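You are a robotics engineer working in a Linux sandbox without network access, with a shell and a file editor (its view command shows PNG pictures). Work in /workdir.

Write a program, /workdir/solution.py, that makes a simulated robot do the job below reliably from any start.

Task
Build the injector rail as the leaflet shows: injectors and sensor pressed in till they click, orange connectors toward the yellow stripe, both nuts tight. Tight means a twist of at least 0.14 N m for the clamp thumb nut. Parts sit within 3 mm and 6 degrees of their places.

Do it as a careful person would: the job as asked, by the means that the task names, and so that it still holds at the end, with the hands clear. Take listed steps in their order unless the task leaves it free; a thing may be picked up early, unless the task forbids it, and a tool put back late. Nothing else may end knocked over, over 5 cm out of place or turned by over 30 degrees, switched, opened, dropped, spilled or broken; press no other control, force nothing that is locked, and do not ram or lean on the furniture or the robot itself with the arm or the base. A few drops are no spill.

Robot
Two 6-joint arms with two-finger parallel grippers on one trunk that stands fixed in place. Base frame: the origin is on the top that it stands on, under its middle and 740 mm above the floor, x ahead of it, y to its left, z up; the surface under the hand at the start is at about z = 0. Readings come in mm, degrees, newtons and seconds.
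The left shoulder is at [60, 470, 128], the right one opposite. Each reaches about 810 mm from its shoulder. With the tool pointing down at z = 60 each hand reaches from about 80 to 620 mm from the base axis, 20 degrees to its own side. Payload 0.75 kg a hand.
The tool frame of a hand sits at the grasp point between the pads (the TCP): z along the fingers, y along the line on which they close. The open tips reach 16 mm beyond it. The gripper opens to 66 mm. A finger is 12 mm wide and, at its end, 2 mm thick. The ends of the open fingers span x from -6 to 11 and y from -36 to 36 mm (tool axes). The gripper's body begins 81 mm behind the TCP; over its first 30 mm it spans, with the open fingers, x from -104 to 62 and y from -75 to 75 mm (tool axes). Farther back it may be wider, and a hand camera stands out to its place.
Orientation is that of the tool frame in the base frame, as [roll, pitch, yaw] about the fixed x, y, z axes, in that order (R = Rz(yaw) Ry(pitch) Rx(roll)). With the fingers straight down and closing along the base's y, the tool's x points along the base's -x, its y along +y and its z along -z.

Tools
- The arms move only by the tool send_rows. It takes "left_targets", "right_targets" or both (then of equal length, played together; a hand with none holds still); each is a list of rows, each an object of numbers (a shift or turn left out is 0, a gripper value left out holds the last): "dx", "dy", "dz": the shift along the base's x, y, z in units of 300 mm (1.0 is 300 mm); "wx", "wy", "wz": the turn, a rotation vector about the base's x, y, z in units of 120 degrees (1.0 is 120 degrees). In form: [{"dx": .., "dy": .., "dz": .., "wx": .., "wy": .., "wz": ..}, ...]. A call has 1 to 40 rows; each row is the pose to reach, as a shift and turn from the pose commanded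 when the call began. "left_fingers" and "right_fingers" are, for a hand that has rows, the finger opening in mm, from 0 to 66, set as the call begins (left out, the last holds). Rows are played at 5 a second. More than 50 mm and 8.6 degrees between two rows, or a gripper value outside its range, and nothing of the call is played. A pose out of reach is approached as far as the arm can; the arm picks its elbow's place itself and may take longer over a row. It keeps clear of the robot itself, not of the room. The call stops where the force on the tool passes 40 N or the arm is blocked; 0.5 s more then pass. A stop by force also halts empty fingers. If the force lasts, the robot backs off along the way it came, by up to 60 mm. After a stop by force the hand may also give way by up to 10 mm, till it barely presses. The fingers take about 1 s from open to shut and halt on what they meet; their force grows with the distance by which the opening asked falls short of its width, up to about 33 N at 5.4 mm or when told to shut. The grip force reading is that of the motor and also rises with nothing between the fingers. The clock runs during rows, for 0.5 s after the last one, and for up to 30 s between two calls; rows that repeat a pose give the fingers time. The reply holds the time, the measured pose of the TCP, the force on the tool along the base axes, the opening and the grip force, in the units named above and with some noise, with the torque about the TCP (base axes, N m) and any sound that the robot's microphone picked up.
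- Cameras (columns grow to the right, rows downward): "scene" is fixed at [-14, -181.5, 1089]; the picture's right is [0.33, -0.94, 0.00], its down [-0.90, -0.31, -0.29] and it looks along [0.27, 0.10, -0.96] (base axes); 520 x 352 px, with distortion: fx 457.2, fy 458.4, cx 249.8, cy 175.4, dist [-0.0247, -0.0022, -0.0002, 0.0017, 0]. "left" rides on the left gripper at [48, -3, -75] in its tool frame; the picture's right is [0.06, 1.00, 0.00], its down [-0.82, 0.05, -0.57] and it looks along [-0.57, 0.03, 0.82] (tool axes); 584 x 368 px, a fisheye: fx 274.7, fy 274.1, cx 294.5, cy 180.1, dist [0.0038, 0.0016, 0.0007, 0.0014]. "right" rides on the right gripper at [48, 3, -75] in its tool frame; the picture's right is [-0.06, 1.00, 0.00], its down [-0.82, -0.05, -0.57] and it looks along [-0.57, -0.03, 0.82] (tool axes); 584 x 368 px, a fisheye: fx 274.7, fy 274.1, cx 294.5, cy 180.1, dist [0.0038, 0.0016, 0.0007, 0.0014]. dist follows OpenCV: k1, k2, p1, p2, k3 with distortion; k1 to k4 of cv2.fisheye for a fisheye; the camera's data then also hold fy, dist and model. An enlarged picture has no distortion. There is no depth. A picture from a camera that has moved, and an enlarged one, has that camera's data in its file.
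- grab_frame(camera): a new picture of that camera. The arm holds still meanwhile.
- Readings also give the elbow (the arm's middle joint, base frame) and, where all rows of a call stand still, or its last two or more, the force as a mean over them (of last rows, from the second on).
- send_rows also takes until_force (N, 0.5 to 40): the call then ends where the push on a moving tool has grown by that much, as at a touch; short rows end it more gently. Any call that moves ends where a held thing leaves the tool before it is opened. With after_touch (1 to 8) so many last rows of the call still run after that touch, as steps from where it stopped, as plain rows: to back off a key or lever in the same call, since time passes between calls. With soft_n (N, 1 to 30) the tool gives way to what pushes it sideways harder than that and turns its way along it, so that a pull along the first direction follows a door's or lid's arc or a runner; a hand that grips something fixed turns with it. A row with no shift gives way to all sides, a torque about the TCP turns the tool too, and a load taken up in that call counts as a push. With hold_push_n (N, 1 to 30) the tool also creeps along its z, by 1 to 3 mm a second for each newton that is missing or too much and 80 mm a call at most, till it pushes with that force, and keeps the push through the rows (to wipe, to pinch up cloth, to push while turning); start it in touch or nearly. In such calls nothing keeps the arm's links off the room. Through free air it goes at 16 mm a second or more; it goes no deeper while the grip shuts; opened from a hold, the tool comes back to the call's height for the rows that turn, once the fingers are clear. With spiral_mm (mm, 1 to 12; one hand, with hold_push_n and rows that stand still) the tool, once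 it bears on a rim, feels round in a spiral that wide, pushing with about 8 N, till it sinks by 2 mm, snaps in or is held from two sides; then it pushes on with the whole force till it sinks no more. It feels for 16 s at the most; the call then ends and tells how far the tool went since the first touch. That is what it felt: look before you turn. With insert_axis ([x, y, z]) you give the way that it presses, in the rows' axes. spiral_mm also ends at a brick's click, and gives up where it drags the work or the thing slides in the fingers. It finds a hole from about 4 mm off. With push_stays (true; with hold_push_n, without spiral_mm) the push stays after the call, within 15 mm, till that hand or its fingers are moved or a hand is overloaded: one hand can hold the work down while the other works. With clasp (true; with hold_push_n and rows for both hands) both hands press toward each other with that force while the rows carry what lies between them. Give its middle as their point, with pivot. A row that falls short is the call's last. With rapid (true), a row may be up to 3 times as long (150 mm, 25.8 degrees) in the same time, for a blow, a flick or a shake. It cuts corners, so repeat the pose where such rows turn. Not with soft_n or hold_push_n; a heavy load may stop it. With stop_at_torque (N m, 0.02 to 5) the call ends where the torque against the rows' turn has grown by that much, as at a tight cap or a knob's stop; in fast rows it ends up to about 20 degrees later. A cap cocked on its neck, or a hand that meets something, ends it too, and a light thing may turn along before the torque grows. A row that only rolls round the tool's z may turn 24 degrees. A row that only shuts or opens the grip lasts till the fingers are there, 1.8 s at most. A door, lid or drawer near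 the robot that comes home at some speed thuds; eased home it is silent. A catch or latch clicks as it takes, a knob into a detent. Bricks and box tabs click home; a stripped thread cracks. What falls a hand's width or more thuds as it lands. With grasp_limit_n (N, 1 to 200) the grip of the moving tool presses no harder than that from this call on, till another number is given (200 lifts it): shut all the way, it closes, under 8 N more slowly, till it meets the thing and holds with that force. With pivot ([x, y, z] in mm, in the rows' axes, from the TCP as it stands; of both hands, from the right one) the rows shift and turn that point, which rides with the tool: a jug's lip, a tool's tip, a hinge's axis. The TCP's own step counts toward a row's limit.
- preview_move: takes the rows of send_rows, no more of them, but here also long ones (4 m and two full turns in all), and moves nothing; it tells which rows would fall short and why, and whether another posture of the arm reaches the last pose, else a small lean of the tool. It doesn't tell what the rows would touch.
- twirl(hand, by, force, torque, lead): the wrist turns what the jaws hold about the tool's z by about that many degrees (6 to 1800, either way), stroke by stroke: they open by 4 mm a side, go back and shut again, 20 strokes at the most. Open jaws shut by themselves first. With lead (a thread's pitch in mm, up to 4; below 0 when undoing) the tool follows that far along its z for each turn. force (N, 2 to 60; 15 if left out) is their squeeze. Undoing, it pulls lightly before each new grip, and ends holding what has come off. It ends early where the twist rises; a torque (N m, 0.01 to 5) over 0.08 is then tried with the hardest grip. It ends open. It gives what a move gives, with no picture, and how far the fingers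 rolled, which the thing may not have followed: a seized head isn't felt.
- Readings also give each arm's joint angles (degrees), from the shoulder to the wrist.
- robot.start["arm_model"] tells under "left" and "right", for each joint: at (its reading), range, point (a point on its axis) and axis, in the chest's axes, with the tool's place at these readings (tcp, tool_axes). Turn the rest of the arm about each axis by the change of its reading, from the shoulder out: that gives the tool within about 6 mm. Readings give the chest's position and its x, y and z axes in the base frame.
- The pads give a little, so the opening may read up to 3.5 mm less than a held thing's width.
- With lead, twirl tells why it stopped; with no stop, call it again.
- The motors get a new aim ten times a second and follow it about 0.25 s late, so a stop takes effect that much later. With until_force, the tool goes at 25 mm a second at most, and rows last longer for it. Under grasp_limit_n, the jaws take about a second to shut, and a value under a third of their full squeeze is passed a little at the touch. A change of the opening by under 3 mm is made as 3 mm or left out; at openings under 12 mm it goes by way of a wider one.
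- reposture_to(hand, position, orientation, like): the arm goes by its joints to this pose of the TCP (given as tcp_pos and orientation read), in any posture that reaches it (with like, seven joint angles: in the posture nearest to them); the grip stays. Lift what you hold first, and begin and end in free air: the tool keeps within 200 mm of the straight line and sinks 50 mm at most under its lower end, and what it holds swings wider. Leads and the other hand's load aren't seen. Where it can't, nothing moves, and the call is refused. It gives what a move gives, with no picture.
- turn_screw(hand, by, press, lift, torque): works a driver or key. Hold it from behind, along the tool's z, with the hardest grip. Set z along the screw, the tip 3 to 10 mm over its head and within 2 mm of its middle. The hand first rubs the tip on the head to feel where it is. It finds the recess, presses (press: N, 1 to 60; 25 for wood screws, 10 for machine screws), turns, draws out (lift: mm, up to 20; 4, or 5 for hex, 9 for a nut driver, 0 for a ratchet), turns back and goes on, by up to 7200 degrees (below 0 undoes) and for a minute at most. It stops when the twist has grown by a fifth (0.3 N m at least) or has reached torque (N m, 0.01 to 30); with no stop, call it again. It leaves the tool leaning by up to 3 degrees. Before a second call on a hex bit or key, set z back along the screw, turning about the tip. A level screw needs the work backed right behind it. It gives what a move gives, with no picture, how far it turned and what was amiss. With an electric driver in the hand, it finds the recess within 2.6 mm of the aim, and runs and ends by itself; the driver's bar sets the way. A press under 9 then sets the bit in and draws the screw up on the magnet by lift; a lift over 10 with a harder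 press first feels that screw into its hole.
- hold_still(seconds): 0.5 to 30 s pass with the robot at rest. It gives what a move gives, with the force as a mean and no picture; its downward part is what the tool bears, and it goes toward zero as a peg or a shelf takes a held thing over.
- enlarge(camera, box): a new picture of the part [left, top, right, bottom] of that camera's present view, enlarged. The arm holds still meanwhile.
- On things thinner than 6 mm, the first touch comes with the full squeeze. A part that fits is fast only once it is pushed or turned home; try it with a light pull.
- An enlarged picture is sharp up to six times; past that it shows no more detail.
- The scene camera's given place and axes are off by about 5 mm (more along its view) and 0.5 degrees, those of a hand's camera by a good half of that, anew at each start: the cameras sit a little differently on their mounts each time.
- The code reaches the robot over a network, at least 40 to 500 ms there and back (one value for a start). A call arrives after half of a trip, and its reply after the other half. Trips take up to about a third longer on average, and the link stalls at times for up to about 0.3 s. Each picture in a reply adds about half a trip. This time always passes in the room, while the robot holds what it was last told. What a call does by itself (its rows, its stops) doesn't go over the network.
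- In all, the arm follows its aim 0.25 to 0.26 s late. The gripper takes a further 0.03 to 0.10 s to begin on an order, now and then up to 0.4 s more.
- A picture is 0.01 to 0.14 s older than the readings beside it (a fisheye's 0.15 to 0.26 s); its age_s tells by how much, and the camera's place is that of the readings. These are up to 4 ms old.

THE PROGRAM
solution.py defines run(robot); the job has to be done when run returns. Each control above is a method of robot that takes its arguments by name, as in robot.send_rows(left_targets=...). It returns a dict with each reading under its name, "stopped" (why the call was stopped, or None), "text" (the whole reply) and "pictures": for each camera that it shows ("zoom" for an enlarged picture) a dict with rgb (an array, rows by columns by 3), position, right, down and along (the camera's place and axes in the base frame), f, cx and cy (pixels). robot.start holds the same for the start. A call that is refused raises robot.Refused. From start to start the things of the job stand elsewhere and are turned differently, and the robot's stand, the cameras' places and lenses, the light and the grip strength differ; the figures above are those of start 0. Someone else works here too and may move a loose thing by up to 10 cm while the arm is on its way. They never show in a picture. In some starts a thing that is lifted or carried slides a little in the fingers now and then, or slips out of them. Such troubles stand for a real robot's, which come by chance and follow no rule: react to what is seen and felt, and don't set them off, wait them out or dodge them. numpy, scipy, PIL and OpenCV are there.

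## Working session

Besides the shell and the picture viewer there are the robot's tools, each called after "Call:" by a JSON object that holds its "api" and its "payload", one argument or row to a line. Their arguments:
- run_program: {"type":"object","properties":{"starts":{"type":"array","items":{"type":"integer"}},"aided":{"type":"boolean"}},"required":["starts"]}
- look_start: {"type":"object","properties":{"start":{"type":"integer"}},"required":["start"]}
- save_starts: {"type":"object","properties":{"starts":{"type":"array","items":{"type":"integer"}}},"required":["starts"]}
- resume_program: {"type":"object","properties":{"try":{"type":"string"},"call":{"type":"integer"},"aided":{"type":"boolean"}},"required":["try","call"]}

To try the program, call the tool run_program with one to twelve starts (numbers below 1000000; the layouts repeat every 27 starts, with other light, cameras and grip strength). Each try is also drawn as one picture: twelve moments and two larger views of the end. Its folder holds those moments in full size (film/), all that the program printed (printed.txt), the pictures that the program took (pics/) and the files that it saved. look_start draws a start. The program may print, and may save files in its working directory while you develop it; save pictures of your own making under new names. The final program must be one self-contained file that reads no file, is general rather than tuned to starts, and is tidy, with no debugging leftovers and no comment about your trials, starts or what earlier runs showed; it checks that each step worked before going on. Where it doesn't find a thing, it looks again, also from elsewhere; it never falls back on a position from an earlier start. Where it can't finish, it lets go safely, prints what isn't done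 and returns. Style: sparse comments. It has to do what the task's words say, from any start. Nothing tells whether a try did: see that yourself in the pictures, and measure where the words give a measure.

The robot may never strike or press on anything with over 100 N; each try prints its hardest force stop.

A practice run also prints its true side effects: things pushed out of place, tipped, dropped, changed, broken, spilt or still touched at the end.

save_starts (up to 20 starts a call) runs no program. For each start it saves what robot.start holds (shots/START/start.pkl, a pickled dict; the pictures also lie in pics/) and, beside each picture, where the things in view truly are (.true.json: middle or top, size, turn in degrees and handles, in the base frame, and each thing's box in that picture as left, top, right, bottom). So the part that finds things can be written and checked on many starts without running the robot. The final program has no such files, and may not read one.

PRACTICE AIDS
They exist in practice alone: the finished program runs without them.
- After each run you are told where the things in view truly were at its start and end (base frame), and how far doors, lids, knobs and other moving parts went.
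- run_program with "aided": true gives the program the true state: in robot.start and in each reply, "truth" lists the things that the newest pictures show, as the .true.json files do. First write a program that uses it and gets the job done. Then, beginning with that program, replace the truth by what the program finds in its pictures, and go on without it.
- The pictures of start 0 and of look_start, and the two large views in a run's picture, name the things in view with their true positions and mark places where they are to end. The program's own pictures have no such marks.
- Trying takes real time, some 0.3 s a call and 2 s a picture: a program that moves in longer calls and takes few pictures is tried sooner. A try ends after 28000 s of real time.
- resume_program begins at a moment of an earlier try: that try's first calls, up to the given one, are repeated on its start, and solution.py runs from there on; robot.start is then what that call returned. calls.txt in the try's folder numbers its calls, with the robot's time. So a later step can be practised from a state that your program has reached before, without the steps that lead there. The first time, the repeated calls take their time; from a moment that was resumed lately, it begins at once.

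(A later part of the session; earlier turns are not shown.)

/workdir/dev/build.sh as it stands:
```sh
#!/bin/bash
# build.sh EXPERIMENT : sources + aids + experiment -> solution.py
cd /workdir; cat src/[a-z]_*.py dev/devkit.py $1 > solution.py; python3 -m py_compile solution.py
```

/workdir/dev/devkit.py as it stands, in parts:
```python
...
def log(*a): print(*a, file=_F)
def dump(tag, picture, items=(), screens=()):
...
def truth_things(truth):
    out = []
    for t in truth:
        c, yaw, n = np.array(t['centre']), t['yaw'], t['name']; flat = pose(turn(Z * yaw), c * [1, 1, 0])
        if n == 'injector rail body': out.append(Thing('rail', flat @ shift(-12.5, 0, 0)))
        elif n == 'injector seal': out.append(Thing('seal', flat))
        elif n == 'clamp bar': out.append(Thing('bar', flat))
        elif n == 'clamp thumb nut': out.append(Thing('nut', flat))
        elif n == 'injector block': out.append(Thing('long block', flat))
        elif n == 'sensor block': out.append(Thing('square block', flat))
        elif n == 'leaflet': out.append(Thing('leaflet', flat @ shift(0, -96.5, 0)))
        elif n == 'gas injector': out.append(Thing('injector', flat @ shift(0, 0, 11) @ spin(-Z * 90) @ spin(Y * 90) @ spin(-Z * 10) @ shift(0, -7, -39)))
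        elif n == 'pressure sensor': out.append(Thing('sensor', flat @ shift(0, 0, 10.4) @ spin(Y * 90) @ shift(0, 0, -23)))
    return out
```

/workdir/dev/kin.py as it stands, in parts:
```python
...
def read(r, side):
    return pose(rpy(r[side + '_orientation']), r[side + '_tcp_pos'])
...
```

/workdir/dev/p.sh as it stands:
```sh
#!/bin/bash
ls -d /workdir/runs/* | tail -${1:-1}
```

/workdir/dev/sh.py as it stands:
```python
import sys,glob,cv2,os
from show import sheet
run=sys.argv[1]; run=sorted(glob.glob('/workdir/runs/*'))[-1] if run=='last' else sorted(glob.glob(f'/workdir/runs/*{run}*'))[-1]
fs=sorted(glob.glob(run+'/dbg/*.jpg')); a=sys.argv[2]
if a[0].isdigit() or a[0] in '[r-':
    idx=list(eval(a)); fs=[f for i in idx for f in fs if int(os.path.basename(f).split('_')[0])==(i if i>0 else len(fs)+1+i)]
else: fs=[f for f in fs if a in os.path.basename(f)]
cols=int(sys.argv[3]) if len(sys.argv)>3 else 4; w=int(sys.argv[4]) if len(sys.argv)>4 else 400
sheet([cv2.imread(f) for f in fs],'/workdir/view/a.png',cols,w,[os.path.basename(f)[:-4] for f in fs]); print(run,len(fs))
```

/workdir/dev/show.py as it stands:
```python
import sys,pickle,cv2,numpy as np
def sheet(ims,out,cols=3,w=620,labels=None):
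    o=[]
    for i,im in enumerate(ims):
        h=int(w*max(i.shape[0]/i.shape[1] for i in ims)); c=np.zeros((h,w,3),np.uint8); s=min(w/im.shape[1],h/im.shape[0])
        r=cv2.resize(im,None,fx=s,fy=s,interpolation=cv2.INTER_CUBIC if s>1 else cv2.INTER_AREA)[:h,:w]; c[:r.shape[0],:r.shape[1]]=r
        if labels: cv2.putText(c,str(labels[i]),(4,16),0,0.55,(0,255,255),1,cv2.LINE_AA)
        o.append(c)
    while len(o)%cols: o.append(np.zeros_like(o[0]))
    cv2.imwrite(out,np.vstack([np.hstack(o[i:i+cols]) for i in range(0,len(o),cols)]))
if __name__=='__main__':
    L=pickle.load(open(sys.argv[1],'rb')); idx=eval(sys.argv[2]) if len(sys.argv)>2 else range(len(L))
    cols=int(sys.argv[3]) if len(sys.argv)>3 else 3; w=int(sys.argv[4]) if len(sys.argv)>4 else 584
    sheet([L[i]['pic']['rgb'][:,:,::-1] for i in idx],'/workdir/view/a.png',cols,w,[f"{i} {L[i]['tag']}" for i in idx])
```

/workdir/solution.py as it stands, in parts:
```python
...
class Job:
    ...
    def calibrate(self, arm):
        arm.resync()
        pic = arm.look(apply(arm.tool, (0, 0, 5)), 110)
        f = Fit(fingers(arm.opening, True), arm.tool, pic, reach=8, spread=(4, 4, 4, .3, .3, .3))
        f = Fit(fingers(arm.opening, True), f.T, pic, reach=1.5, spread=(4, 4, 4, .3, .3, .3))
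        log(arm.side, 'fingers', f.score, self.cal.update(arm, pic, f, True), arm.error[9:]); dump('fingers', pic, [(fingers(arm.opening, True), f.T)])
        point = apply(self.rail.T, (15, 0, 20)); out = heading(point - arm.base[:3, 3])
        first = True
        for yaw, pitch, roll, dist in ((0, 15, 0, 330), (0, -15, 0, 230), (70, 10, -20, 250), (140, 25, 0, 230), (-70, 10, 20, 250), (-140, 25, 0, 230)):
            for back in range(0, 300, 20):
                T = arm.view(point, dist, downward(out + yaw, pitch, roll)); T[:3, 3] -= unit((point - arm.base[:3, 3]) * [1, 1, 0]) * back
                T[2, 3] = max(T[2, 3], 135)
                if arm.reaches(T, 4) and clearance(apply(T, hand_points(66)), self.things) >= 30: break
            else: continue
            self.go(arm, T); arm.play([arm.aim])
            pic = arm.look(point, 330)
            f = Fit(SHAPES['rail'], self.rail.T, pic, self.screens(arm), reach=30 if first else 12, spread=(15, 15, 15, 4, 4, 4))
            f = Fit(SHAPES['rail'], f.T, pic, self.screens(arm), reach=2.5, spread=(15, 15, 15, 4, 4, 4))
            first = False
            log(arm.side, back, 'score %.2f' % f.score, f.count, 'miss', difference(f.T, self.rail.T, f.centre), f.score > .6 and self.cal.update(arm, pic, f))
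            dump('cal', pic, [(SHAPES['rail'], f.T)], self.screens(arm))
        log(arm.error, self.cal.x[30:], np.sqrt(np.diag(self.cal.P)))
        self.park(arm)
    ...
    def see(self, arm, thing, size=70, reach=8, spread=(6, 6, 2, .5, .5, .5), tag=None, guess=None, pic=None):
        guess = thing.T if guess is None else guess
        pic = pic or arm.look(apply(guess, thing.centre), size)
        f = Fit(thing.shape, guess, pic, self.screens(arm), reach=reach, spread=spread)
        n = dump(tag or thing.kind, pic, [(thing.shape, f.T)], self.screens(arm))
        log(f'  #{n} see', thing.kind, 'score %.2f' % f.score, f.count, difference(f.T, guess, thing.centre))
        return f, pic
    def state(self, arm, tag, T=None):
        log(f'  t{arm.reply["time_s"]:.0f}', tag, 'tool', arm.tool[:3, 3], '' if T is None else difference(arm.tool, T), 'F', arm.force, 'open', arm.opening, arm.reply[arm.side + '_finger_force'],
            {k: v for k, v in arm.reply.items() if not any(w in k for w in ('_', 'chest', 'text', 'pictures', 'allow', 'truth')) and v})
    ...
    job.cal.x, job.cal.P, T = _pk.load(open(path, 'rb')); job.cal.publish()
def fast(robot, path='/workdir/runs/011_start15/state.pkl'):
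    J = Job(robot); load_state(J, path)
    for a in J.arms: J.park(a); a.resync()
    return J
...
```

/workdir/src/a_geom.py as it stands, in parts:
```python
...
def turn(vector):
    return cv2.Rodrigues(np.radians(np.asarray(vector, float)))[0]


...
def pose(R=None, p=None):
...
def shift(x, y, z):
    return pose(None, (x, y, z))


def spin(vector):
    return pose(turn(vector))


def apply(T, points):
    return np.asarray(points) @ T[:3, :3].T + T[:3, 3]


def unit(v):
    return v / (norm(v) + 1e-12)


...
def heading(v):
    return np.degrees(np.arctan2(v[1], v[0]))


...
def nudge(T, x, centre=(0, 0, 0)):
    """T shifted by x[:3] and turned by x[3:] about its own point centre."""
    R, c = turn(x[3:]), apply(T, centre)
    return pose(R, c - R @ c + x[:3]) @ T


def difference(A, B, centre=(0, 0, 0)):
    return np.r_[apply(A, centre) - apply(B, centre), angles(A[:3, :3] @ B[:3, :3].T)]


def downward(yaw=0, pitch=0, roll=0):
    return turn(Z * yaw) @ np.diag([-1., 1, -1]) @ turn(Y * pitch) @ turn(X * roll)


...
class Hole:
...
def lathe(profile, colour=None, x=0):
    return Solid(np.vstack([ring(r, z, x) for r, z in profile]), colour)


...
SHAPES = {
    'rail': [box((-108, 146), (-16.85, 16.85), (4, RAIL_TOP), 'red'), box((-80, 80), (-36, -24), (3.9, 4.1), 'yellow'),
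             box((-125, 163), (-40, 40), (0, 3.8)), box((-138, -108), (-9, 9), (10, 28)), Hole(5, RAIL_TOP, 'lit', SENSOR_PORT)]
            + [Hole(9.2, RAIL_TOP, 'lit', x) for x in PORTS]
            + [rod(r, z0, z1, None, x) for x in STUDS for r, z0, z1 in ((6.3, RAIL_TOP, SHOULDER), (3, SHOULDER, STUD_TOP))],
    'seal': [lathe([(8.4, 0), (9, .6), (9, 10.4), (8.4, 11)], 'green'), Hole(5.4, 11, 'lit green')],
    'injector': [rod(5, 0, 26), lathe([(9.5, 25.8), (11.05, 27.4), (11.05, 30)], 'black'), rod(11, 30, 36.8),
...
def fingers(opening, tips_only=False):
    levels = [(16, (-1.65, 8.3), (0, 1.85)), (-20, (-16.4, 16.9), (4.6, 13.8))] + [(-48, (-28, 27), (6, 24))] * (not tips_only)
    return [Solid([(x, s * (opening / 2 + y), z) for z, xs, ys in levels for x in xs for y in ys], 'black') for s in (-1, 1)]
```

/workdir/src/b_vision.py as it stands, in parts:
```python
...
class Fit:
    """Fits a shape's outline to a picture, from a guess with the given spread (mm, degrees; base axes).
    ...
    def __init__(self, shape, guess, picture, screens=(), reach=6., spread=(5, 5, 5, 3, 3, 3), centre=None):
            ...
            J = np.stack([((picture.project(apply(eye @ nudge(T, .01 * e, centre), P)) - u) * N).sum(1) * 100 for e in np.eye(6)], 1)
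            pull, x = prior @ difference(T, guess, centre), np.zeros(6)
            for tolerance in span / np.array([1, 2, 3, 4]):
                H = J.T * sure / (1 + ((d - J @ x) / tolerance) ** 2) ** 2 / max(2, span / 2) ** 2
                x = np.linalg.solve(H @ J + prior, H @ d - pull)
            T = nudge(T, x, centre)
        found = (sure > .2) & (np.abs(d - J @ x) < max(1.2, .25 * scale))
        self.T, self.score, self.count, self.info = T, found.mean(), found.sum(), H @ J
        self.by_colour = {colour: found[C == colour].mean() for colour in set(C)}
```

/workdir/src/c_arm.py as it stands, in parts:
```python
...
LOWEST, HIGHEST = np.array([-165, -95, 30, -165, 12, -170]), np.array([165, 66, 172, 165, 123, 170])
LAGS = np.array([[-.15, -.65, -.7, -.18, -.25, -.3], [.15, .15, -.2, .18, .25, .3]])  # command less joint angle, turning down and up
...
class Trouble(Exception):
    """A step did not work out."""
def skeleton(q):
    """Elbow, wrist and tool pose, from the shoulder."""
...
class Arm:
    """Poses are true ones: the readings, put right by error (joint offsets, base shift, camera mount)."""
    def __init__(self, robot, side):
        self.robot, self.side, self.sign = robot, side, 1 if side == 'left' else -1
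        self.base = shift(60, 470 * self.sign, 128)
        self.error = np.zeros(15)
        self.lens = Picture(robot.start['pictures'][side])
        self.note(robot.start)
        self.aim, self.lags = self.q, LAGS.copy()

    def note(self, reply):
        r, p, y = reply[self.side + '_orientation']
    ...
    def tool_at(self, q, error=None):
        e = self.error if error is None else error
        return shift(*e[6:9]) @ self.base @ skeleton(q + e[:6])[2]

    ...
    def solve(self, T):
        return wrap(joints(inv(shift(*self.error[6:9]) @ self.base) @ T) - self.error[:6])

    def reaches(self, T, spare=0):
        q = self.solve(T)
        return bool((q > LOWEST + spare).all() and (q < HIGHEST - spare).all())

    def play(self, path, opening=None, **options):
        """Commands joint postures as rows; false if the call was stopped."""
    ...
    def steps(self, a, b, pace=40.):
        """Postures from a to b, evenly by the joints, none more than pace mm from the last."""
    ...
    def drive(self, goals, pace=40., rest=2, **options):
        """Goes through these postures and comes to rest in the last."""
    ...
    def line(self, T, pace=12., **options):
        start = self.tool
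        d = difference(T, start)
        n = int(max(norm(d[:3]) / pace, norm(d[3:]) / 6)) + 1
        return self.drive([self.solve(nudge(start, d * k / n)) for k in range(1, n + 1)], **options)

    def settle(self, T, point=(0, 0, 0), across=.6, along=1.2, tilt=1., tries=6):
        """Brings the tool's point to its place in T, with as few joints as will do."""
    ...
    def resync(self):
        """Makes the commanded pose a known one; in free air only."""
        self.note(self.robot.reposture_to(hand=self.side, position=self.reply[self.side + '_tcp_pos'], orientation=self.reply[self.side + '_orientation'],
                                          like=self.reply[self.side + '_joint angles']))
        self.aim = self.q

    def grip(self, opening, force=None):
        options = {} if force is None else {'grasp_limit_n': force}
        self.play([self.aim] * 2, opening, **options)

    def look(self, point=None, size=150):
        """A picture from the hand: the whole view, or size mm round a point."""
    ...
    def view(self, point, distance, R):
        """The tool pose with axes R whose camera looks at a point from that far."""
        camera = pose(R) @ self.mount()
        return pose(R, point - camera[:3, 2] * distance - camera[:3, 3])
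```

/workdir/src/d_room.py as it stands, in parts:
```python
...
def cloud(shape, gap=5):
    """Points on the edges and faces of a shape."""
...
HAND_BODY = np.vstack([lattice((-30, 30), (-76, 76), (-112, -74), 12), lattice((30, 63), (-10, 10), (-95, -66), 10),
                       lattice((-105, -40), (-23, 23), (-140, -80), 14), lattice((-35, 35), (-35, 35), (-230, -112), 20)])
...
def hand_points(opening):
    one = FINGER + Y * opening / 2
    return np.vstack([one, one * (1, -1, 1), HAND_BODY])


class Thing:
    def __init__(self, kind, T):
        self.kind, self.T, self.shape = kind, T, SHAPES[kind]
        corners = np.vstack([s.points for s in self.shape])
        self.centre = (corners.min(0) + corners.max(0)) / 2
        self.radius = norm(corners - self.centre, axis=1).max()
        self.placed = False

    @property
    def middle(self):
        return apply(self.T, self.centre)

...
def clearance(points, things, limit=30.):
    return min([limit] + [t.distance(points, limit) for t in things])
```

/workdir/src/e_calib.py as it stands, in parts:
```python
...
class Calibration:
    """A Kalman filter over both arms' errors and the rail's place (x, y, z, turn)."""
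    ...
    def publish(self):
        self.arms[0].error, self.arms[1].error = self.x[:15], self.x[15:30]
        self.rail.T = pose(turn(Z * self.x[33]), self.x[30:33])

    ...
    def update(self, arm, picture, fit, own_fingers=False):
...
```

View /workdir/view/a.png

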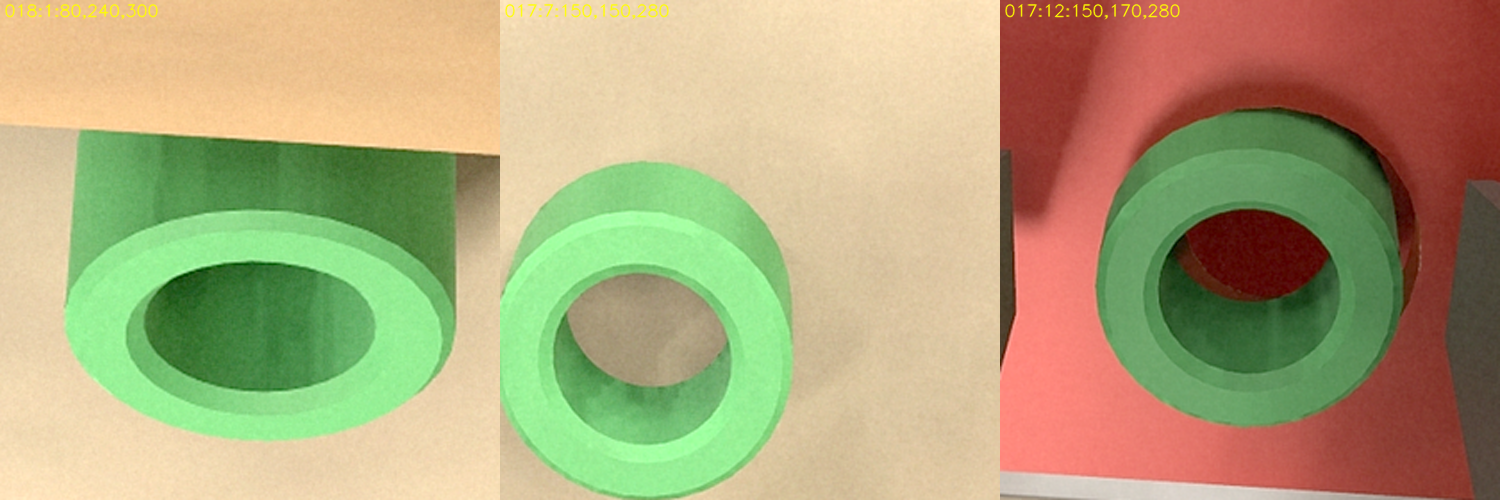

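```bash
cd /workdir; python3 - <<'EOF'
s=open('src/a_geom.py').read()
s=s.replace("[lathe([(8.4, 0), (9, .6), (9, 10.4), (8.4, 11)], 'green'), Hole(5.4, 11, 'lit green')]","[lathe([(8.2, 0), (9, .8), (9, 10.2), (8.2, 11)], 'green'), Hole(5.35, 10.1, 'lit green')]")
s=s.replace('''def downward(''','''def spread_along(R, sigmas):
    """The covariance of a pose whose shifts and turns along the axes R have these spreads."""
    A = np.kron(np.eye(2), R[:3, :3]) * sigmas
    return A @ A.T


def downward(''')
open('src/a_geom.py','w').write(s)
s=open('src/c_arm.py').read()
s=s.replace("        self.aim, self.lags = self.q, LAGS.copy()\n","        self.aim, self.lags = self.q, LAGS.copy()\n        self.held, self.hold = None, None\n")
s=s.replace('''        return bool((q > LOWEST + spare).all() and (q < HIGHEST - spare).all())
''','''        return bool((q > LOWEST + spare).all() and (q < HIGHEST - spare).all())
''')
open('src/c_arm.py','w').write(s)
s=open('src/d_room.py').read()
s=s.replace("        self.placed = False\n","        self.cloud, self.seat = cloud(self.shape), None\n")
open('src/d_room.py','w').write(s)
EOF
cat > src/f_move.py <<'EOF'
# ---------------------------------------------------------------- moving about


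class Mover:
    """Keeps the arms clear of the things."""

    def __init__(self, robot):
        self.robot = robot
        self.arms = [Arm(robot, 'left'), Arm(robot, 'right')]
        self.things = [Thing('pole', np.eye(4))] + [Thing('foot', shift(60, y, 0)) for y in (470, -470)]

    def of(self, *kinds):
        return [t for t in self.things if t.kind in kinds]

    def others(self, *but):
        return [t for t in self.things if t not in but]

    def room(self, arm, q, floor=30., enough=25.):
        """The least gap between the arm, with what it holds, and the things or a floor."""
        elbow, wrist, _ = skeleton(q + arm.error[:6])
        tool = arm.tool_at(q)
        points = hand_points(arm.opening)
        if arm.held:
            points = np.vstack([points, apply(arm.hold, arm.held.cloud)])
        points = apply(tool, points)
        things = self.others(arm.held)
        gap = min(clearance(points, things, enough), points[:, 2].min() - floor + enough)
        forearm = apply(arm.base, np.linspace(elbow, wrist, 12))
        return min(gap, clearance(forearm, [t for t in things if t.kind != 'foot'], enough + 40) - 40)

    def raised(self, arm, q, height):
        """Postures that lift the tool to a height, drawing it in where the arm is too short."""
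        out, T = [q], arm.tool_at(q)
        while T[2, 3] < height - 1:
            T = shift(0, 0, min(15, height - T[2, 3])) @ T
            for _ in range(12):
                if arm.reaches(T):
                    break
                inward = unit((arm.base[:3, 3] - T[:3, 3]) * (1, 1, 0))
                if arm.solve(T)[2] < LOWEST[2]:
                    T = shift(*3 * inward) @ T
                else:
                    T = nudge(T, np.r_[0, 0, 0, np.cross(Z, inward) * (1.5 if arm.solve(T)[4] > HIGHEST[4] else -1.5)])
            if not arm.reaches(T) or np.abs(arm.solve(T) - out[-1]).max() > 25:
                break
            out.append(arm.solve(T))
        return out

    def free(self, arm, a, b, gap):
        return all(self.room(arm, q) >= gap for q in [a] + arm.steps(a, b, 20)[::-1])

    def route(self, arm, goal):
        """The legs of a way to a posture: up, across and down."""
        low = min(arm.tool[2, 3], arm.tool_at(goal)[2, 3])
        chance = np.random.default_rng(0)
        for gap, detours in ((24, 0), (14, 0), (14, 25), (5, 25)):
            for height in low + np.array([0, 25, 50, 85, 130, 190]):
                up, down = self.raised(arm, arm.q, height), self.raised(arm, goal, height)[::-1]
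                if min(self.room(arm, up[-1]), self.room(arm, down[0])) < gap:
                    continue
                if min(self.room(arm, q, 0) - min(3, self.room(arm, ends, 0) - 1) for leg, ends in ((up, arm.q), (down, goal)) for q in leg) < 0:
                    continue
                if self.free(arm, up[-1], down[0], gap):
                    return up[1:], down[:1], down[1:]
                for _ in range(detours):
                    via = ((up[-1] + down[0]) / 2 + chance.normal(0, (15, 25, 25, 15, 20, 50)) - (0, 20, 0, 0, 0, 0)).clip(LOWEST, HIGHEST)
                    if self.free(arm, via, up[-1], gap) and self.free(arm, via, down[0], gap):
                        return up[1:], [via, down[0]], down[1:]
        raise Trouble('no clear way for the %s arm' % arm.side)

    def go(self, arm, T):
        if not arm.reaches(T, -1):
            raise Trouble('out of reach')
        for other in self.arms:
            if other is not arm and not other.parked:
                self.park(other)
        self.follow(arm, arm.solve(T))
        arm.parked = False

    def park(self, arm):
        self.follow(arm, arm.solve(pose(downward(), (270, 470 * arm.sign, 260))))
        arm.parked = True

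    def follow(self, arm, goal):
        goals = [q for leg in self.route(arm, goal) for q in leg + leg[-1:]]
        if not arm.drive(goals):
            raise Trouble('the %s arm met something: %s' % (arm.side, arm.reply['stopped']))
EOF
cat > src/g_plan.py <<'EOF'
# ---------------------------------------------------------------- choosing grasps

PAD = 3.3  # the middle of the fingertips along the tool's x
# For each part: height of the grasp on its axis, how far the fingertips go past it, width there, squeeze.
GRIPS = {'seal': (8, 3, 18, 1.5), 'injector': (71.5, 4.5, 9, 20), 'sensor': (30, 4.5, 20.7, 20), 'bar': (4, 1, 22, 15), 'nut': (10, 5, 22, 10)}


def upright(T):
    return T[2, 2] > .8


def grasp_pose(kind, azimuth, lean):
    """The tool's pose in the part's frame."""
    height, depth, _, _ = GRIPS[kind]
    pad = 0 if kind == 'nut' else PAD
    if kind in ('seal', 'bar'):
        depth -= 5 * abs(np.sin(np.radians(lean)))
    return pose(downward(azimuth, lean), Z * height) @ shift(-pad, 0, depth - 16)


def grasps(kind, T):
    """Grasps of a part that rests at T, each with how awkward it is."""
    if kind == 'bar':
        return [(grasp_pose(kind, azimuth, lean), abs(lean) / 15) for azimuth in (0, 180) for lean in (0, -12, 12, -24, 24)]
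    if upright(T):
        return [(grasp_pose(kind, azimuth, lean), abs(lean) / 8) for azimuth in range(0, 360, 15) for lean in (0, -12, 12, -24, 24)]
    up = heading(T[2, :2])
    return [(grasp_pose(kind, up + side + roll, lean * sign), abs(roll) / 12 + (lean - 45) / 20)
            for side, sign in ((0, -1), (180, 1)) for roll in (0, -15, 15, -30, 30) for lean in (45, 52, 60, 70, 90)]
EOF
python3 - <<'EOF'
import glob
exec(''.join(open(f).read() for f in sorted(glob.glob('/workdir/src/[a-g]_*.py'))))
np.set_printoptions(precision=2,suppress=True)
T=pose(turn(Y*90),(0,0,11))
for G,c in grasps('injector',T)[::5]: print((T@G)[:3,2],(T@G)[:3,0],(T@G)[:3,3],c)
print(len(hand_points(20)))
EOF
```

```text
[-0.71  0.    0.71] [-0.71 -0.   -0.71] [81.97 -0.    5.2 ] 0.0
[-0.71  0.18  0.68] [-0.71 -0.18 -0.68] [81.97 -1.5   5.4 ] 1.25
[-0.71 -0.18  0.68] [-0.71  0.18 -0.68] [81.97  1.5   5.4 ] 1.25
[-0.71  0.35  0.61] [-0.71 -0.35 -0.61] [81.97 -2.9   5.98] 2.5
[-0.71 -0.35  0.61] [-0.71  0.35 -0.61] [81.97  2.9   5.98] 2.5
[-0.71  0.    0.71] [0.71 0.   0.71] [77.3  -0.    0.53] 0.0
[-0.71  0.18  0.68] [0.71 0.18 0.68] [77.3  -2.71  0.89] 1.25
[-0.71 -0.18  0.68] [ 0.71 -0.18  0.68] [77.3   2.71  0.89] 1.25
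[-0.71  0.35  0.61] [0.71 0.35 0.61] [77.3  -5.23  1.94] 2.5
[-0.71 -0.35  0.61] [ 0.71 -0.35  0.61] [77.3   5.23  1.94] 2.5
1164
```

```bash
cd /workdir; python3 - <<'EOF'
s=open('src/g_plan.py').read()
s=s.replace("((0, -1), (180, 1))","((0, 1), (180, -1))")
s+='''

class Planner(Mover):
    def strain(self, arm, T, rise=25):
        """How near the arm is to its limits at T and just over it; infinite out of reach."""
        q = np.array([arm.solve(T), arm.solve(shift(0, 0, rise) @ T)])
        spare = np.minimum(q - LOWEST, HIGHEST - q).min(0)
        if spare.min() < 0:
            return np.inf
        return ((1 - spare / (10, 10, 14, 20, 12, 10)).clip(0) * (2, 2, 2, 2, 2, 3)).sum() + max(0, 35 - q[0, 4]) / 8

    def crowding(self, T, opening, *but):
        """How near the open hand is to other things, at T and on its way there."""
        points = apply(T, hand_points(opening))
        if points[:, 2].min() < 1 or apply(T, HAND_BODY)[:, 2].min() < 9:
            return np.inf
        gap = min(clearance(points + Z * rise, self.others(*but), 10) for rise in (0, 12, 25))
        return np.inf if gap < 1.5 else (10 - gap) / 3

    def picks(self, thing, T, arms=None):
        """Ways to take a thing that rests at T: (cost, arm, grasp), the cheapest first."""
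        found = [(cost + self.strain(arm, T @ G), arm, G) for G, cost in grasps(thing.kind, T) for arm in arms or self.arms]
        return sorted((f for f in found if f[0] < np.inf), key=lambda f: f[0])

    def carry(self, thing, T, targets, arms=None, limit=np.inf):
        """The best way to take a thing from T to one of the targets: (cost, arm, grasp, target), or None."""
        opening, best = GRIPS[thing.kind][2] + 11, None
        for cost, arm, G in self.picks(thing, T, arms):
            if cost >= limit:
                break
            ends = sorted(((extra + self.strain(arm, S @ G), S) for S, extra in targets), key=lambda e: e[0])
            if cost + ends[0][0] >= limit:
                continue
            cost += self.crowding(T @ G, opening, thing)
            for extra, S in ends:
                if cost + extra >= limit:
                    break
                total = cost + extra + self.crowding(S @ G, opening - 2, thing)
                if total < limit:
                    limit, best = total, (total, arm, G, S)
        return best
'''
open('src/g_plan.py','w').write(s)
s=open('src/c_arm.py').read()
s=s.replace("self.held, self.hold = None, None","self.held, self.hold, self.parked = None, None, False")
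open('src/c_arm.py','w').write(s)
EOF
cat > dev/x0.py <<'EOF'
class Job(Planner):
    def __init__(self, robot):
        super().__init__(robot)
        self.things += truth_things(robot.start['truth'])
        self.rail = self.of('rail')[0]
        self.cal = Calibration(self.arms, self.rail)
    def screens(self, arm, *but):
        out = [(fingers(arm.opening), arm.tool)]
        if arm.held and arm.held not in but: out.append((arm.held.shape, arm.tool @ arm.hold))
        return out + [(t.shape, t.T) for t in self.others(arm.held, *but) if t.seat is not None]
    def state(self, arm, tag, T=None, point=(0, 0, 0)):
        log(f'  t{arm.reply["time_s"]:.0f}', tag, 'tool', arm.tool[:3, 3], '' if T is None else difference(arm.tool, T, point), 'F', arm.force, 'open', arm.opening, arm.reply[arm.side + '_finger_force'], says(arm))
    def see(self, arm, thing, guess, size=None, reach=8, spread=(6, 6, 2, .5, .5, .5), pic=None):
        pic = pic or arm.look(apply(guess, thing.centre), size or thing.radius * 2 + 30)
        f = Fit(thing.shape, guess, pic, self.screens(arm, thing), reach=reach, spread=spread)
        n = dump(thing.kind, pic, [(thing.shape, f.T)], self.screens(arm, thing))
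        log(f'  #{n} see', thing.kind, 'score %.2f' % f.score, f.count, difference(f.T, guess, thing.centre), getattr(f, 'by_colour', 0) and {str(k): round(float(v), 2) for k, v in f.by_colour.items()})
        return f
    def locate(self, arm, t):
        if t.kind == 'injector' and not upright(t.T):
            pic = arm.look(t.middle, 130); best = None
            for flip in (0, 180):
                for roll in (0, 200):
                    g = nudge(t.T, np.r_[0, 0, 0, 0, 0, flip], t.centre); g = g @ shift(0, 7, 0) @ spin(Z * roll) @ shift(0, -7, 0) if roll else g
                    g[2, 3] = 11
                    if g[2, 1] > 0: g = g @ spin(Z * 20 * np.sign(-g[2, 0]))
                    f = Fit(t.shape, g, pic, self.screens(arm, t), reach=10, spread=spread_along(turn(Z * heading(g[:3, 2])), (8, 8, 1, 3, .5, 6)))
                    if best is None or f.score > best.score: best = f
            t.T = best.T
        ax = turn(Z * heading(t.T[:3, 2]))
        t.T = self.see(arm, t, t.T, spread=spread_along(ax, (8, 8, 1, .5, .5, .5) if upright(t.T) and t.kind != 'bar' else (8, 8, 1, .5 + 2.5 * (t.kind == 'injector'), .5, 6))).T
    def overhead(self, arm, t, dist=200):
        out = heading(t.middle - arm.base[:3, 3])
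        for pitch in (10, 0, -15):
            for yaw in (0, 40, -40, 80, -80):
                T = arm.view(t.middle, dist, downward(out + yaw, pitch))
                if arm.reaches(T, 3) and self.room(arm, arm.solve(T)) > 20: return self.go(arm, T)
        raise Trouble('no view')
    def pick(self, arm, t, G):
        height, depth, width, force = GRIPS[t.kind]
        for k in range(2):
            arm.grip(width + 11, 200); self.go(arm, shift(0, 0, 25) @ t.T @ G)
            if not refresh(self, arm, t): break
            return False
        self.locate(arm, t); T = t.T @ G
        arm.line(shift(0, 0, 10) @ T); arm.line(T, 5); arm.settle(T, across=1); self.state(arm, 'at', T)
        arm.grip(0, force); arm.play([arm.aim] * 3); self.state(arm, 'gripped', T)
        arm.held, arm.hold = t, inv(arm.tool) @ t.T
        c = apply(arm.hold, (0, 0, height)); arm.hold = shift(0, -c[1], 0) @ arm.hold
        arm.line(shift(0, 0, 25) @ T); self.in_hand(arm)
        return True
    def in_hand(self, arm):
        t = arm.held; pic = arm.look(apply(arm.tool @ arm.hold, t.centre), t.radius * 2 + 30)
        f = self.see(arm, t, arm.tool @ arm.hold, reach=4, spread=spread_along(arm.tool, (1.5, .4, 1, .7, 2, 2)), pic=pic)
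        arm.hold = inv(arm.tool) @ f.T
    def rail_look(self, arm, point, size=160):
        pic = arm.look(point, size); f = Fit(SHAPES['rail'], self.rail.T, pic, self.screens(arm), reach=4, spread=(4, 4, 3, 1, 1, 1))
        n = dump('rail', pic, [(SHAPES['rail'], f.T)], self.screens(arm))
        log(f'  #{n} rail %.2f' % f.score, f.count, difference(f.T, self.rail.T, apply(inv(self.rail.T), point)), f.score > .6 and self.cal.update(arm, pic, f))
    def fetch(self, t, seat, arms=None):
        for k in range(3):
            arm = min(arms or self.arms, key=lambda a: norm(a.base[:3, 3] - t.middle)); self.overhead(arm, t); refresh(self, arm, t); self.locate(arm, t)
            t0 = _time.time(); plan = self.carry(t, t.T, [(self.rail.T @ seat @ spin(Z * a), 0) for a in (range(0, 360, 15) if t.kind != 'bar' else (0, 180))], arms)
            cost, arm, G, S = plan; S = inv(self.rail.T) @ S
            log('plan', t.kind, arm.side, '%.1f' % cost, '%.1fs' % (_time.time() - t0), 'pick', arm.solve(t.T @ G), (t.T @ G)[:3, 2], 'place', arm.solve(self.rail.T @ S @ G), (self.rail.T @ S @ G)[:3, 2])
            if self.pick(arm, t, G): return arm, S
    def over(self, arm, S, up):
        return self.rail.T @ shift(0, 0, up) @ S @ inv(arm.hold)
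    def put_seal(self, t, x, arms=None):
        arm, S = self.fetch(t, shift(x, 0, 29.5), arms)
        self.go(arm, self.over(arm, S, 20)); self.in_hand(arm); self.rail_look(arm, apply(self.rail.T, (x, 0, 34)))
        arm.line(self.over(arm, S, 7), 5); arm.settle(self.over(arm, S, 6.5), arm.hold[:3, 3], across=.5); self.state(arm, 'over', self.over(arm, S, 0), arm.hold[:3, 3])
        arm.line(self.over(arm, S, -1.5), 3); self.state(arm, 'down', self.over(arm, S, 0), arm.hold[:3, 3])
        arm.grip(25); arm.held = None; arm.line(shift(0, 0, 25) @ arm.tool)
        t.T = self.see(arm, t, self.rail.T @ S, spread=(2, 2, 2, 3, 3, 3)).T; t.seat = S; log('seal truth', tr(arm, 'injector seal', t.middle))
def fast(robot, path='/workdir/runs/011_start15/state.pkl'):
    J = Job(robot); J.cal.x, J.cal.P, T = _pk.load(open(path, 'rb')); J.cal.publish()
    for a in J.arms: J.park(a); a.resync()
    return J
def nearest(J, kind, p): return min(J.of(kind), key=lambda t: norm(t.middle[:2] - p))
def tr(arm, name, p):
    c = [t for t in arm.robot.grab_frame(camera=arm.side)['truth'] if t['name'] == name]
    if not c: return None
    t = min(c, key=lambda t: norm(np.array(t['centre'][:2]) - p[:2])); return t['centre'], t['yaw'], t.get('tilt')
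def says(arm): return ' | '.join(l for l in arm.reply['text'].split('\n') if not l.startswith(('left', 'right', 'chest', 'time_s')))
def refresh(J, arm, t):
    c = [u for u in truth_things(arm.robot.grab_frame(camera=arm.side)['truth']) if u.kind == t.kind]
    u = min(c, key=lambda u: norm(u.middle - t.middle))
    if norm(u.middle - t.middle) > 20: t.T = u.T; log('moved'); return True
EOF
cat > dev/x2.py <<'EOF'
def run(robot):
    J = fast(robot); L, R = J.arms
    J.put_seal(nearest(J, 'seal', (194, 39)), -20)
    J.put_seal(nearest(J, 'seal', (379, 84)), -60)
    t = nearest(J, 'injector', (177, -76)); x = -20
    arm, S = J.fetch(t, shift(x, 0, 40.5)); tip = lambda: arm.hold[:3, 3]
    J.go(arm, J.over(arm, S, 15)); J.in_hand(arm); J.rail_look(arm, apply(J.rail.T, (x, 0, 34)), 300)
    arm.line(J.over(arm, S, 4), 5); arm.settle(J.over(arm, S, 3), tip(), across=.5); J.state(arm, 'over', J.over(arm, S, 0), tip()); log(tr(arm, 'gas injector', t.middle * 0 + J.rail.middle))
    for d in (-6, -14, -22, -30):
        arm.line(J.over(arm, S, d), 3); J.state(arm, f'down {d}', J.over(arm, S, 0), tip()); log(tr(arm, 'gas injector', J.rail.middle))
    arm.grip(22); arm.held = None; log(tr(arm, 'gas injector', J.rail.middle))
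    arm.line(arm.tool @ shift(0, 0, -30)); log(tr(arm, 'gas injector', J.rail.middle)); dump('after', arm.look())
    _pk.dump((J.cal.x, J.cal.P, [(t.kind, t.T) for t in J.things]), open('state.pkl', 'wb'))
EOF
dev/build.sh "dev/x0.py dev/x2.py"
```

```text
(no output)
```

Call:
{"api": "run_program", "payload": {
  "starts": [15],
  "aided": true
}}

```text
start 15: the program crashed; ended at 14 s after 7 calls; force stops 0; side effects: none; picture: runs/020_start15/film.png
truly, at the start (base frame, mm): injector rail body middle [280.0, -42.0, 45.0], turned -90.0 degrees; injector seal middle [89.0, 207.0, 6.0], turned 158.0 degrees; injector seal middle [400.0, 319.0, 6.0], turned 29.0 degrees; injector seal middle [194.0, 39.0, 6.0], turned 57.0 degrees; injector seal middle [379.0, 84.0, 6.0], turned -118.0 degrees; clamp bar middle [236.0, -240.0, 4.0], turned -5.0 degrees; gas injector middle [221.0, 241.0, 10.0], turned 170.0 degrees; gas injector middle [375.0, -25.0, 10.0], turned -164.0 degrees; gas injector middle [476.0, 249.0, 10.0], turned -163.0 degrees; gas injector middle [177.0, -76.0, 10.0], turned -24.0 degrees; clamp thumb nut middle [466.0, -371.0, 8.0], turned 101.0 degrees; clamp thumb nut middle [174.0, -148.0, 8.0], turned -41.0 degrees; pressure sensor middle [87.0, -228.0, 11.0], turned 112.0 degrees; injector block middle [315.0, 250.0, 16.0], turned -90.0 degrees; leaflet middle [529.0, -125.0, 133.0], turned -88.0 degrees; sensor block middle [360.0, -360.0, 10.0], turned -90.0 degrees
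truly, at the end (base frame, mm): injector rail body middle [280.0, -42.0, 45.0], turned -90.0 degrees; injector seal middle [89.0, 207.0, 6.0], turned 158.0 degrees; injector seal middle [400.0, 319.0, 6.0], turned 29.0 degrees; injector seal middle [194.0, 39.0, 6.0], turned 57.0 degrees; injector seal middle [379.0, 84.0, 6.0], turned -118.0 degrees; clamp bar middle [236.0, -240.0, 4.0], turned -5.0 degrees; gas injector middle [221.0, 241.0, 10.0], turned 170.0 degrees; gas injector middle [375.0, -25.0, 10.0], turned -164.0 degrees; gas injector middle [476.0, 249.0, 10.0], turned -163.0 degrees; gas injector middle [177.0, -76.0, 10.0], turned -24.0 degrees; clamp thumb nut middle [466.0, -371.0, 8.0], turned 101.0 degrees; clamp thumb nut middle [174.0, -148.0, 8.0], turned -41.0 degrees; pressure sensor middle [87.0, -228.0, 11.0], turned 112.0 degrees; injector block middle [315.0, 250.0, 16.0], turned -90.0 degrees; sensor block middle [360.0, -360.0, 10.0], turned -90.0 degrees; leaflet middle [529.0, -125.0, 133.0], turned -88.0 degrees
Traceback (most recent call last):
  File "solution.py", line 830, in run
    J.put_seal(nearest(J, 'seal', (194, 39)), -20)
    ~~~~~~~~~~^^^^^^^^^^^^^^^^^^^^^^^^^^^^^^^^^^^^
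  File "solution.py", line 808, in put_seal
    arm, S = self.fetch(t, shift(x, 0, 29.5), arms)
             ~~~~~~~~~~^^^^^^^^^^^^^^^^^^^^^^^^^^^^
  File "solution.py", line 802, in fetch
    cost, arm, G, S = plan; S = inv(self.rail.T) @ S
    ^^^^^^^^^^^^^^^
TypeError: cannot unpack non-iterable NoneType object
```

```bash
cd /workdir; cat $(dev/p.sh)/out.txt | cut -c1-250; cd dev; python3 sh.py last "range(-8,0)" 4 380
```

```text
  #1 see seal score 1.00 112 [ 6.12 -2.83  0.35  0.05  0.    0.01] {'green': 1.0}
/workdir/runs/020_start15 1
```

```bash
cd /workdir; sed -i 's/arm, S = self.fetch(t, shift(x, 0, 29.5), arms)/arm, S = self.fetch(t, shift(x, 0, 34), arms); S = shift(0, 0, -4.5) @ S/' dev/x0.py; dev/build.sh "dev/x0.py dev/x2.py"
```

```text
(no output)
```

Call:
{"api": "run_program", "payload": {
  "starts": [15],
  "aided": true
}}

```text
start 15: the program ran to its end; ended at 182 s after 104 calls; force stops 0; side effects: none; picture: runs/021_start15/film.png
truly, at the start (base frame, mm): injector rail body middle [280.0, -42.0, 45.0], turned -90.0 degrees; injector seal middle [89.0, 207.0, 6.0], turned 158.0 degrees; injector seal middle [400.0, 319.0, 6.0], turned 29.0 degrees; injector seal middle [194.0, 39.0, 6.0], turned 57.0 degrees; injector seal middle [379.0, 84.0, 6.0], turned -118.0 degrees; clamp bar middle [236.0, -240.0, 4.0], turned -5.0 degrees; gas injector middle [221.0, 241.0, 10.0], turned 170.0 degrees; gas injector middle [375.0, -25.0, 10.0], turned -164.0 degrees; gas injector middle [476.0, 249.0, 10.0], turned -163.0 degrees; gas injector middle [177.0, -76.0, 10.0], turned -24.0 degrees; clamp thumb nut middle [466.0, -371.0, 8.0], turned 101.0 degrees; clamp thumb nut middle [174.0, -148.0, 8.0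], turned -41.0 degrees; pressure sensor middle [87.0, -228.0, 11.0], turned 112.0 degrees; injector block middle [315.0, 250.0, 16.0], turned -90.0 degrees; leaflet middle [529.0, -125.0, 133.0], turned -88.0 degrees; sensor block middle [360.0, -360.0, 10.0], turned -90.0 degrees
truly, at the end (base frame, mm): injector rail body middle [280.0, -42.0, 45.0], turned -90.0 degrees; injector seal middle [89.0, 207.0, 6.0], turned 158.0 degrees; injector seal middle [400.0, 319.0, 6.0], turned 29.0 degrees; injector seal middle [280.0, -10.0, 35.0], turned -95.0 degrees; injector seal middle [280.0, 30.0, 35.0], turned -83.0 degrees; clamp bar middle [236.0, -240.0, 4.0], turned -5.0 degrees; gas injector middle [221.0, 241.0, 10.0], turned 170.0 degrees; gas injector middle [375.0, -25.0, 10.0], turned -164.0 degrees; gas injector middle [476.0, 249.0, 10.0], turned -163.0 degrees; gas injector middle [192.0, 11.0, 10.0], turned -163.0 degrees; clamp thumb nut middle [466.0, -371.0, 8.0], turned 101.0 degrees; clamp thumb nut middle [174.0, -148.0, 8.0], turned -41.0 degrees; pressure sensor middle [87.0, -228.0, 11.0], turned 112.0 degrees; injector block middle [315.0, 250.0, 16.0], turned -90.0 degrees; leaflet middle [529.0, -125.0, 133.0], turned -88.0 degrees; sensor block middle [360.0, -360.0, 10.0], turned -90.0 degrees
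```

```bash
cd /workdir; cat $(dev/p.sh)/out.txt | cut -c1-250; cd dev; python3 sh.py last "range(-8,0)" 4 380
```

```text
  #1 see seal score 1.00 112 [ 5.97 -2.9   0.27  0.06 -0.02  0.01] {'green': 1.0}
plan seal left 1.7 10.4s pick [ -71.82   27.75   91.2     1.61   64.03 -129.64] [ 0.  0. -1.] place [-65.15  41.43  59.98   1.56  81.52  24.5 ] [ 0.  0. -1.]
moved
  #2 see seal score 1.00 116 [ 5.74 -2.18 -0.25  0.03  0.03 -0.01] {'green': 1.0}
plan seal left 1.7 7.9s pick [ -83.66   26.56   93.37    1.54   63.04 -132.43] [-0.  0. -1.] place [-65.15  41.43  59.98   1.56  81.52  24.5 ] [ 0.  0. -1.]
  #3 see seal score 1.00 141 [ 0.3   0.38 -0.04 -0.2  -0.05  0.01] {'green': 1.0}
  t57 at tool [109.52  25.75  20.2 ] [ 0.27 -0.94 -0.5   0.13 -0.04 -0.21] F [-0.8 -2.4 -0.7] open 28.9 0.0 
  t60 gripped tool [109.54  25.84  20.31] [ 0.3  -0.85 -0.39  0.12  0.09 -0.31] F [-0.6 -2.6  0.1] open 16.3 1.2 
  #4 see seal score 0.62 50 [ 0.5   0.61 -0.25  0.41 -0.37 -0.03] {'green': 0.62}
  #5 see seal score 0.67 54 [-0.06  0.03  0.   -0.32  0.02  0.05] {'green': 0.67}
  #6 rail 0.97 330 [-0.44  0.19  0.75  0.18 -0.25 -0.01] True
  t79 over tool [285.25 -15.41  56.89] [ 0.04 -0.4   6.5  -1.13 -0.2   0.06] F [ 2.3 -1.9  0. ] open 16.3 1.7 
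  t82 down tool [285.32 -15.52  49.52] [ 0.07 -0.18 -0.84 -0.23 -0.09  0.05] F [ 1.  -3.4  1.4] open 11.8 10.4 
  #7 see seal score 0.87 123 [ 0.01 -0.25  0.1  -3.55 -1.33  0.25] {'green': 0.87}
seal truth ([280.0, -10.0, 35.0], -95.0, 0)
  #8 see seal score 1.00 112 [ 5.99 -3.86  0.85  0.05  0.02  0.01] {'green': 1.0}
plan seal left 1.7 3.4s pick [-50.49  37.79  73.16   1.64  71.99  36.74] [-0.  0. -1.] place [-63.04  33.53  74.07   1.61  75.29  -3.37] [ 0.  0. -1.]
  #9 see seal score 1.00 140 [ 0.08 -0.03 -0.18  0.15 -0.01  0.  ] {'green': 1.0}
  t104 at tool [384.91  76.32  22.34] [-0.27 -0.43  0.68  0.06  0.18 -0.12] F [-2.8  4.4 -2.4] open 28.9 0.1 
  t107 gripped tool [385.2   76.62  22.42] [ 0.02 -0.13  0.77  0.17  0.08 -0.33] F [ 2.9 -2.5  0.1] open 16.3 1.7 
  #10 see seal score 0.72 60 [ 0.12  0.6  -0.67 -0.71 -0.03  0.06] {'green': 0.72}
  #11 see seal score 0.70 58 [ 0.05  0.05  0.06 -0.24 -0.13  0.05] {'green': 0.7}
  #12 rail 0.74 139 [ 0.32 -0.04  0.3   0.01  0.03  0.01] True
  t118 over tool [287.8   22.88  58.41] [-0.02 -0.26  6.55 -0.24 -0.13 -0.03] F [ 2.2 -4.5  0.2] open 16.3 1.2 
  t121 down tool [287.81  22.77  50.25] [-0.04 -0.24 -1.58  0.07 -0.07 -0.02] F [ 0.3  1.2 -1.7] open 11.8 0.1 
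  #13 see seal score 0.83 116 [ 0.11 -0.37 -0.04 -3.06 -3.4  -0.75] {'green': 0.83}
seal truth ([280.0, 30.0, 35.0], -83.0, 0)
  #14 see injector score 0.89 202 [ 0.23  0.47 -1.38 -0.1  -0.21 -0.09] {'black': 0.96, 'brass': 0.88, 'orange': 0.71}
plan injector right 2.3 0.0s pick [ 76.75   7.75 126.77  -7.99  26.31  17.29] [ 0.14  0.31 -0.94] place [ 86.21  45.99  66.23 -64.49  98.04 -62.77] [ 0.87 -0.35 -0.34]
  #15 see injector score 0.94 195 [ 0.14  0.38 -0.33  0.17  0.21  0.03] {'black': 0.97, 'brass': 0.9, 'orange': 0.93}
  t144 at tool [ 162.99 -104.03   21.44] [-0.16  0.66  0.27 -0.05  0.48 -0.31] F [-0.2 -2.   2.7] open 19.4 0.6 stopped in row 3 (right hand): the held thing left the tool; the commanded pose is now the measured one
  t147 gripped tool [ 163.29 -104.13   21.44] [ 0.14  0.56  0.27 -0.09  0.4  -0.44] F [0.1 0.7 0.4] open 7.6 19.5 
  #16 see injector score 0.90 52 [-0.02 -0.61 -0.13  0.31 -0.02 -0.5 ] {'black': 1.0, 'brass': 0.78}
  #17 see injector score 0.84 49 [-0.14  0.04  0.25  0.08  0.42  0.03] {'black': 1.0, 'brass': 0.67}
  #18 rail 0.86 57 [ 1.14 -0.99  0.58 -0.18 -0.    0.14] True
  t168 over tool [273.58  -3.21 121.49] [-1.47  5.64  9.83  0.83  1.11 -0.55] F [ -0.9 -10.9  -1.1] open 7.6 19.2 
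([282.0, 2.0, 93.0], 148.0, 1)
  t170 down -6 tool [274.68  -2.78 109.59] [ 0.13  5.67 -1.97  0.41  0.74  0.09] F [ 0.3  1.3 -0.6] open 7.6 19.4 
([284.0, 2.0, 81.0], 149.0, 1)
  t173 down -14 tool [274.19  -0.76 104.79] [ 1.12  8.03 -6.55  0.57 -0.41  0.79] F [-0.2  1.6  4. ] open 7.6 19.4 
([284.0, 5.0, 77.0], 149.0, 1)
  t175 down -22 tool [275.49  -1.07 104.19] [ 2.47  8.42 -7.18  1.18 -0.47  0.49] F [-0.6 -3.1  8.1] open 8.0 19.3 
([284.0, 5.0, 76.0], 148.0, 3)
  t178 down -30 tool [275.61   0.34 100.99] [  2.66  10.82 -10.4    2.    -0.54   0.46] F [0.2 5.4 8.2] open 8.0 20.2 
([284.0, 7.0, 73.0], 147.0, 5)
([285.0, 10.0, 73.0], 147.0, 5)
([375.0, -25.0, 10.0], -164.0, 90)
/workdir/runs/021_start15 8
```

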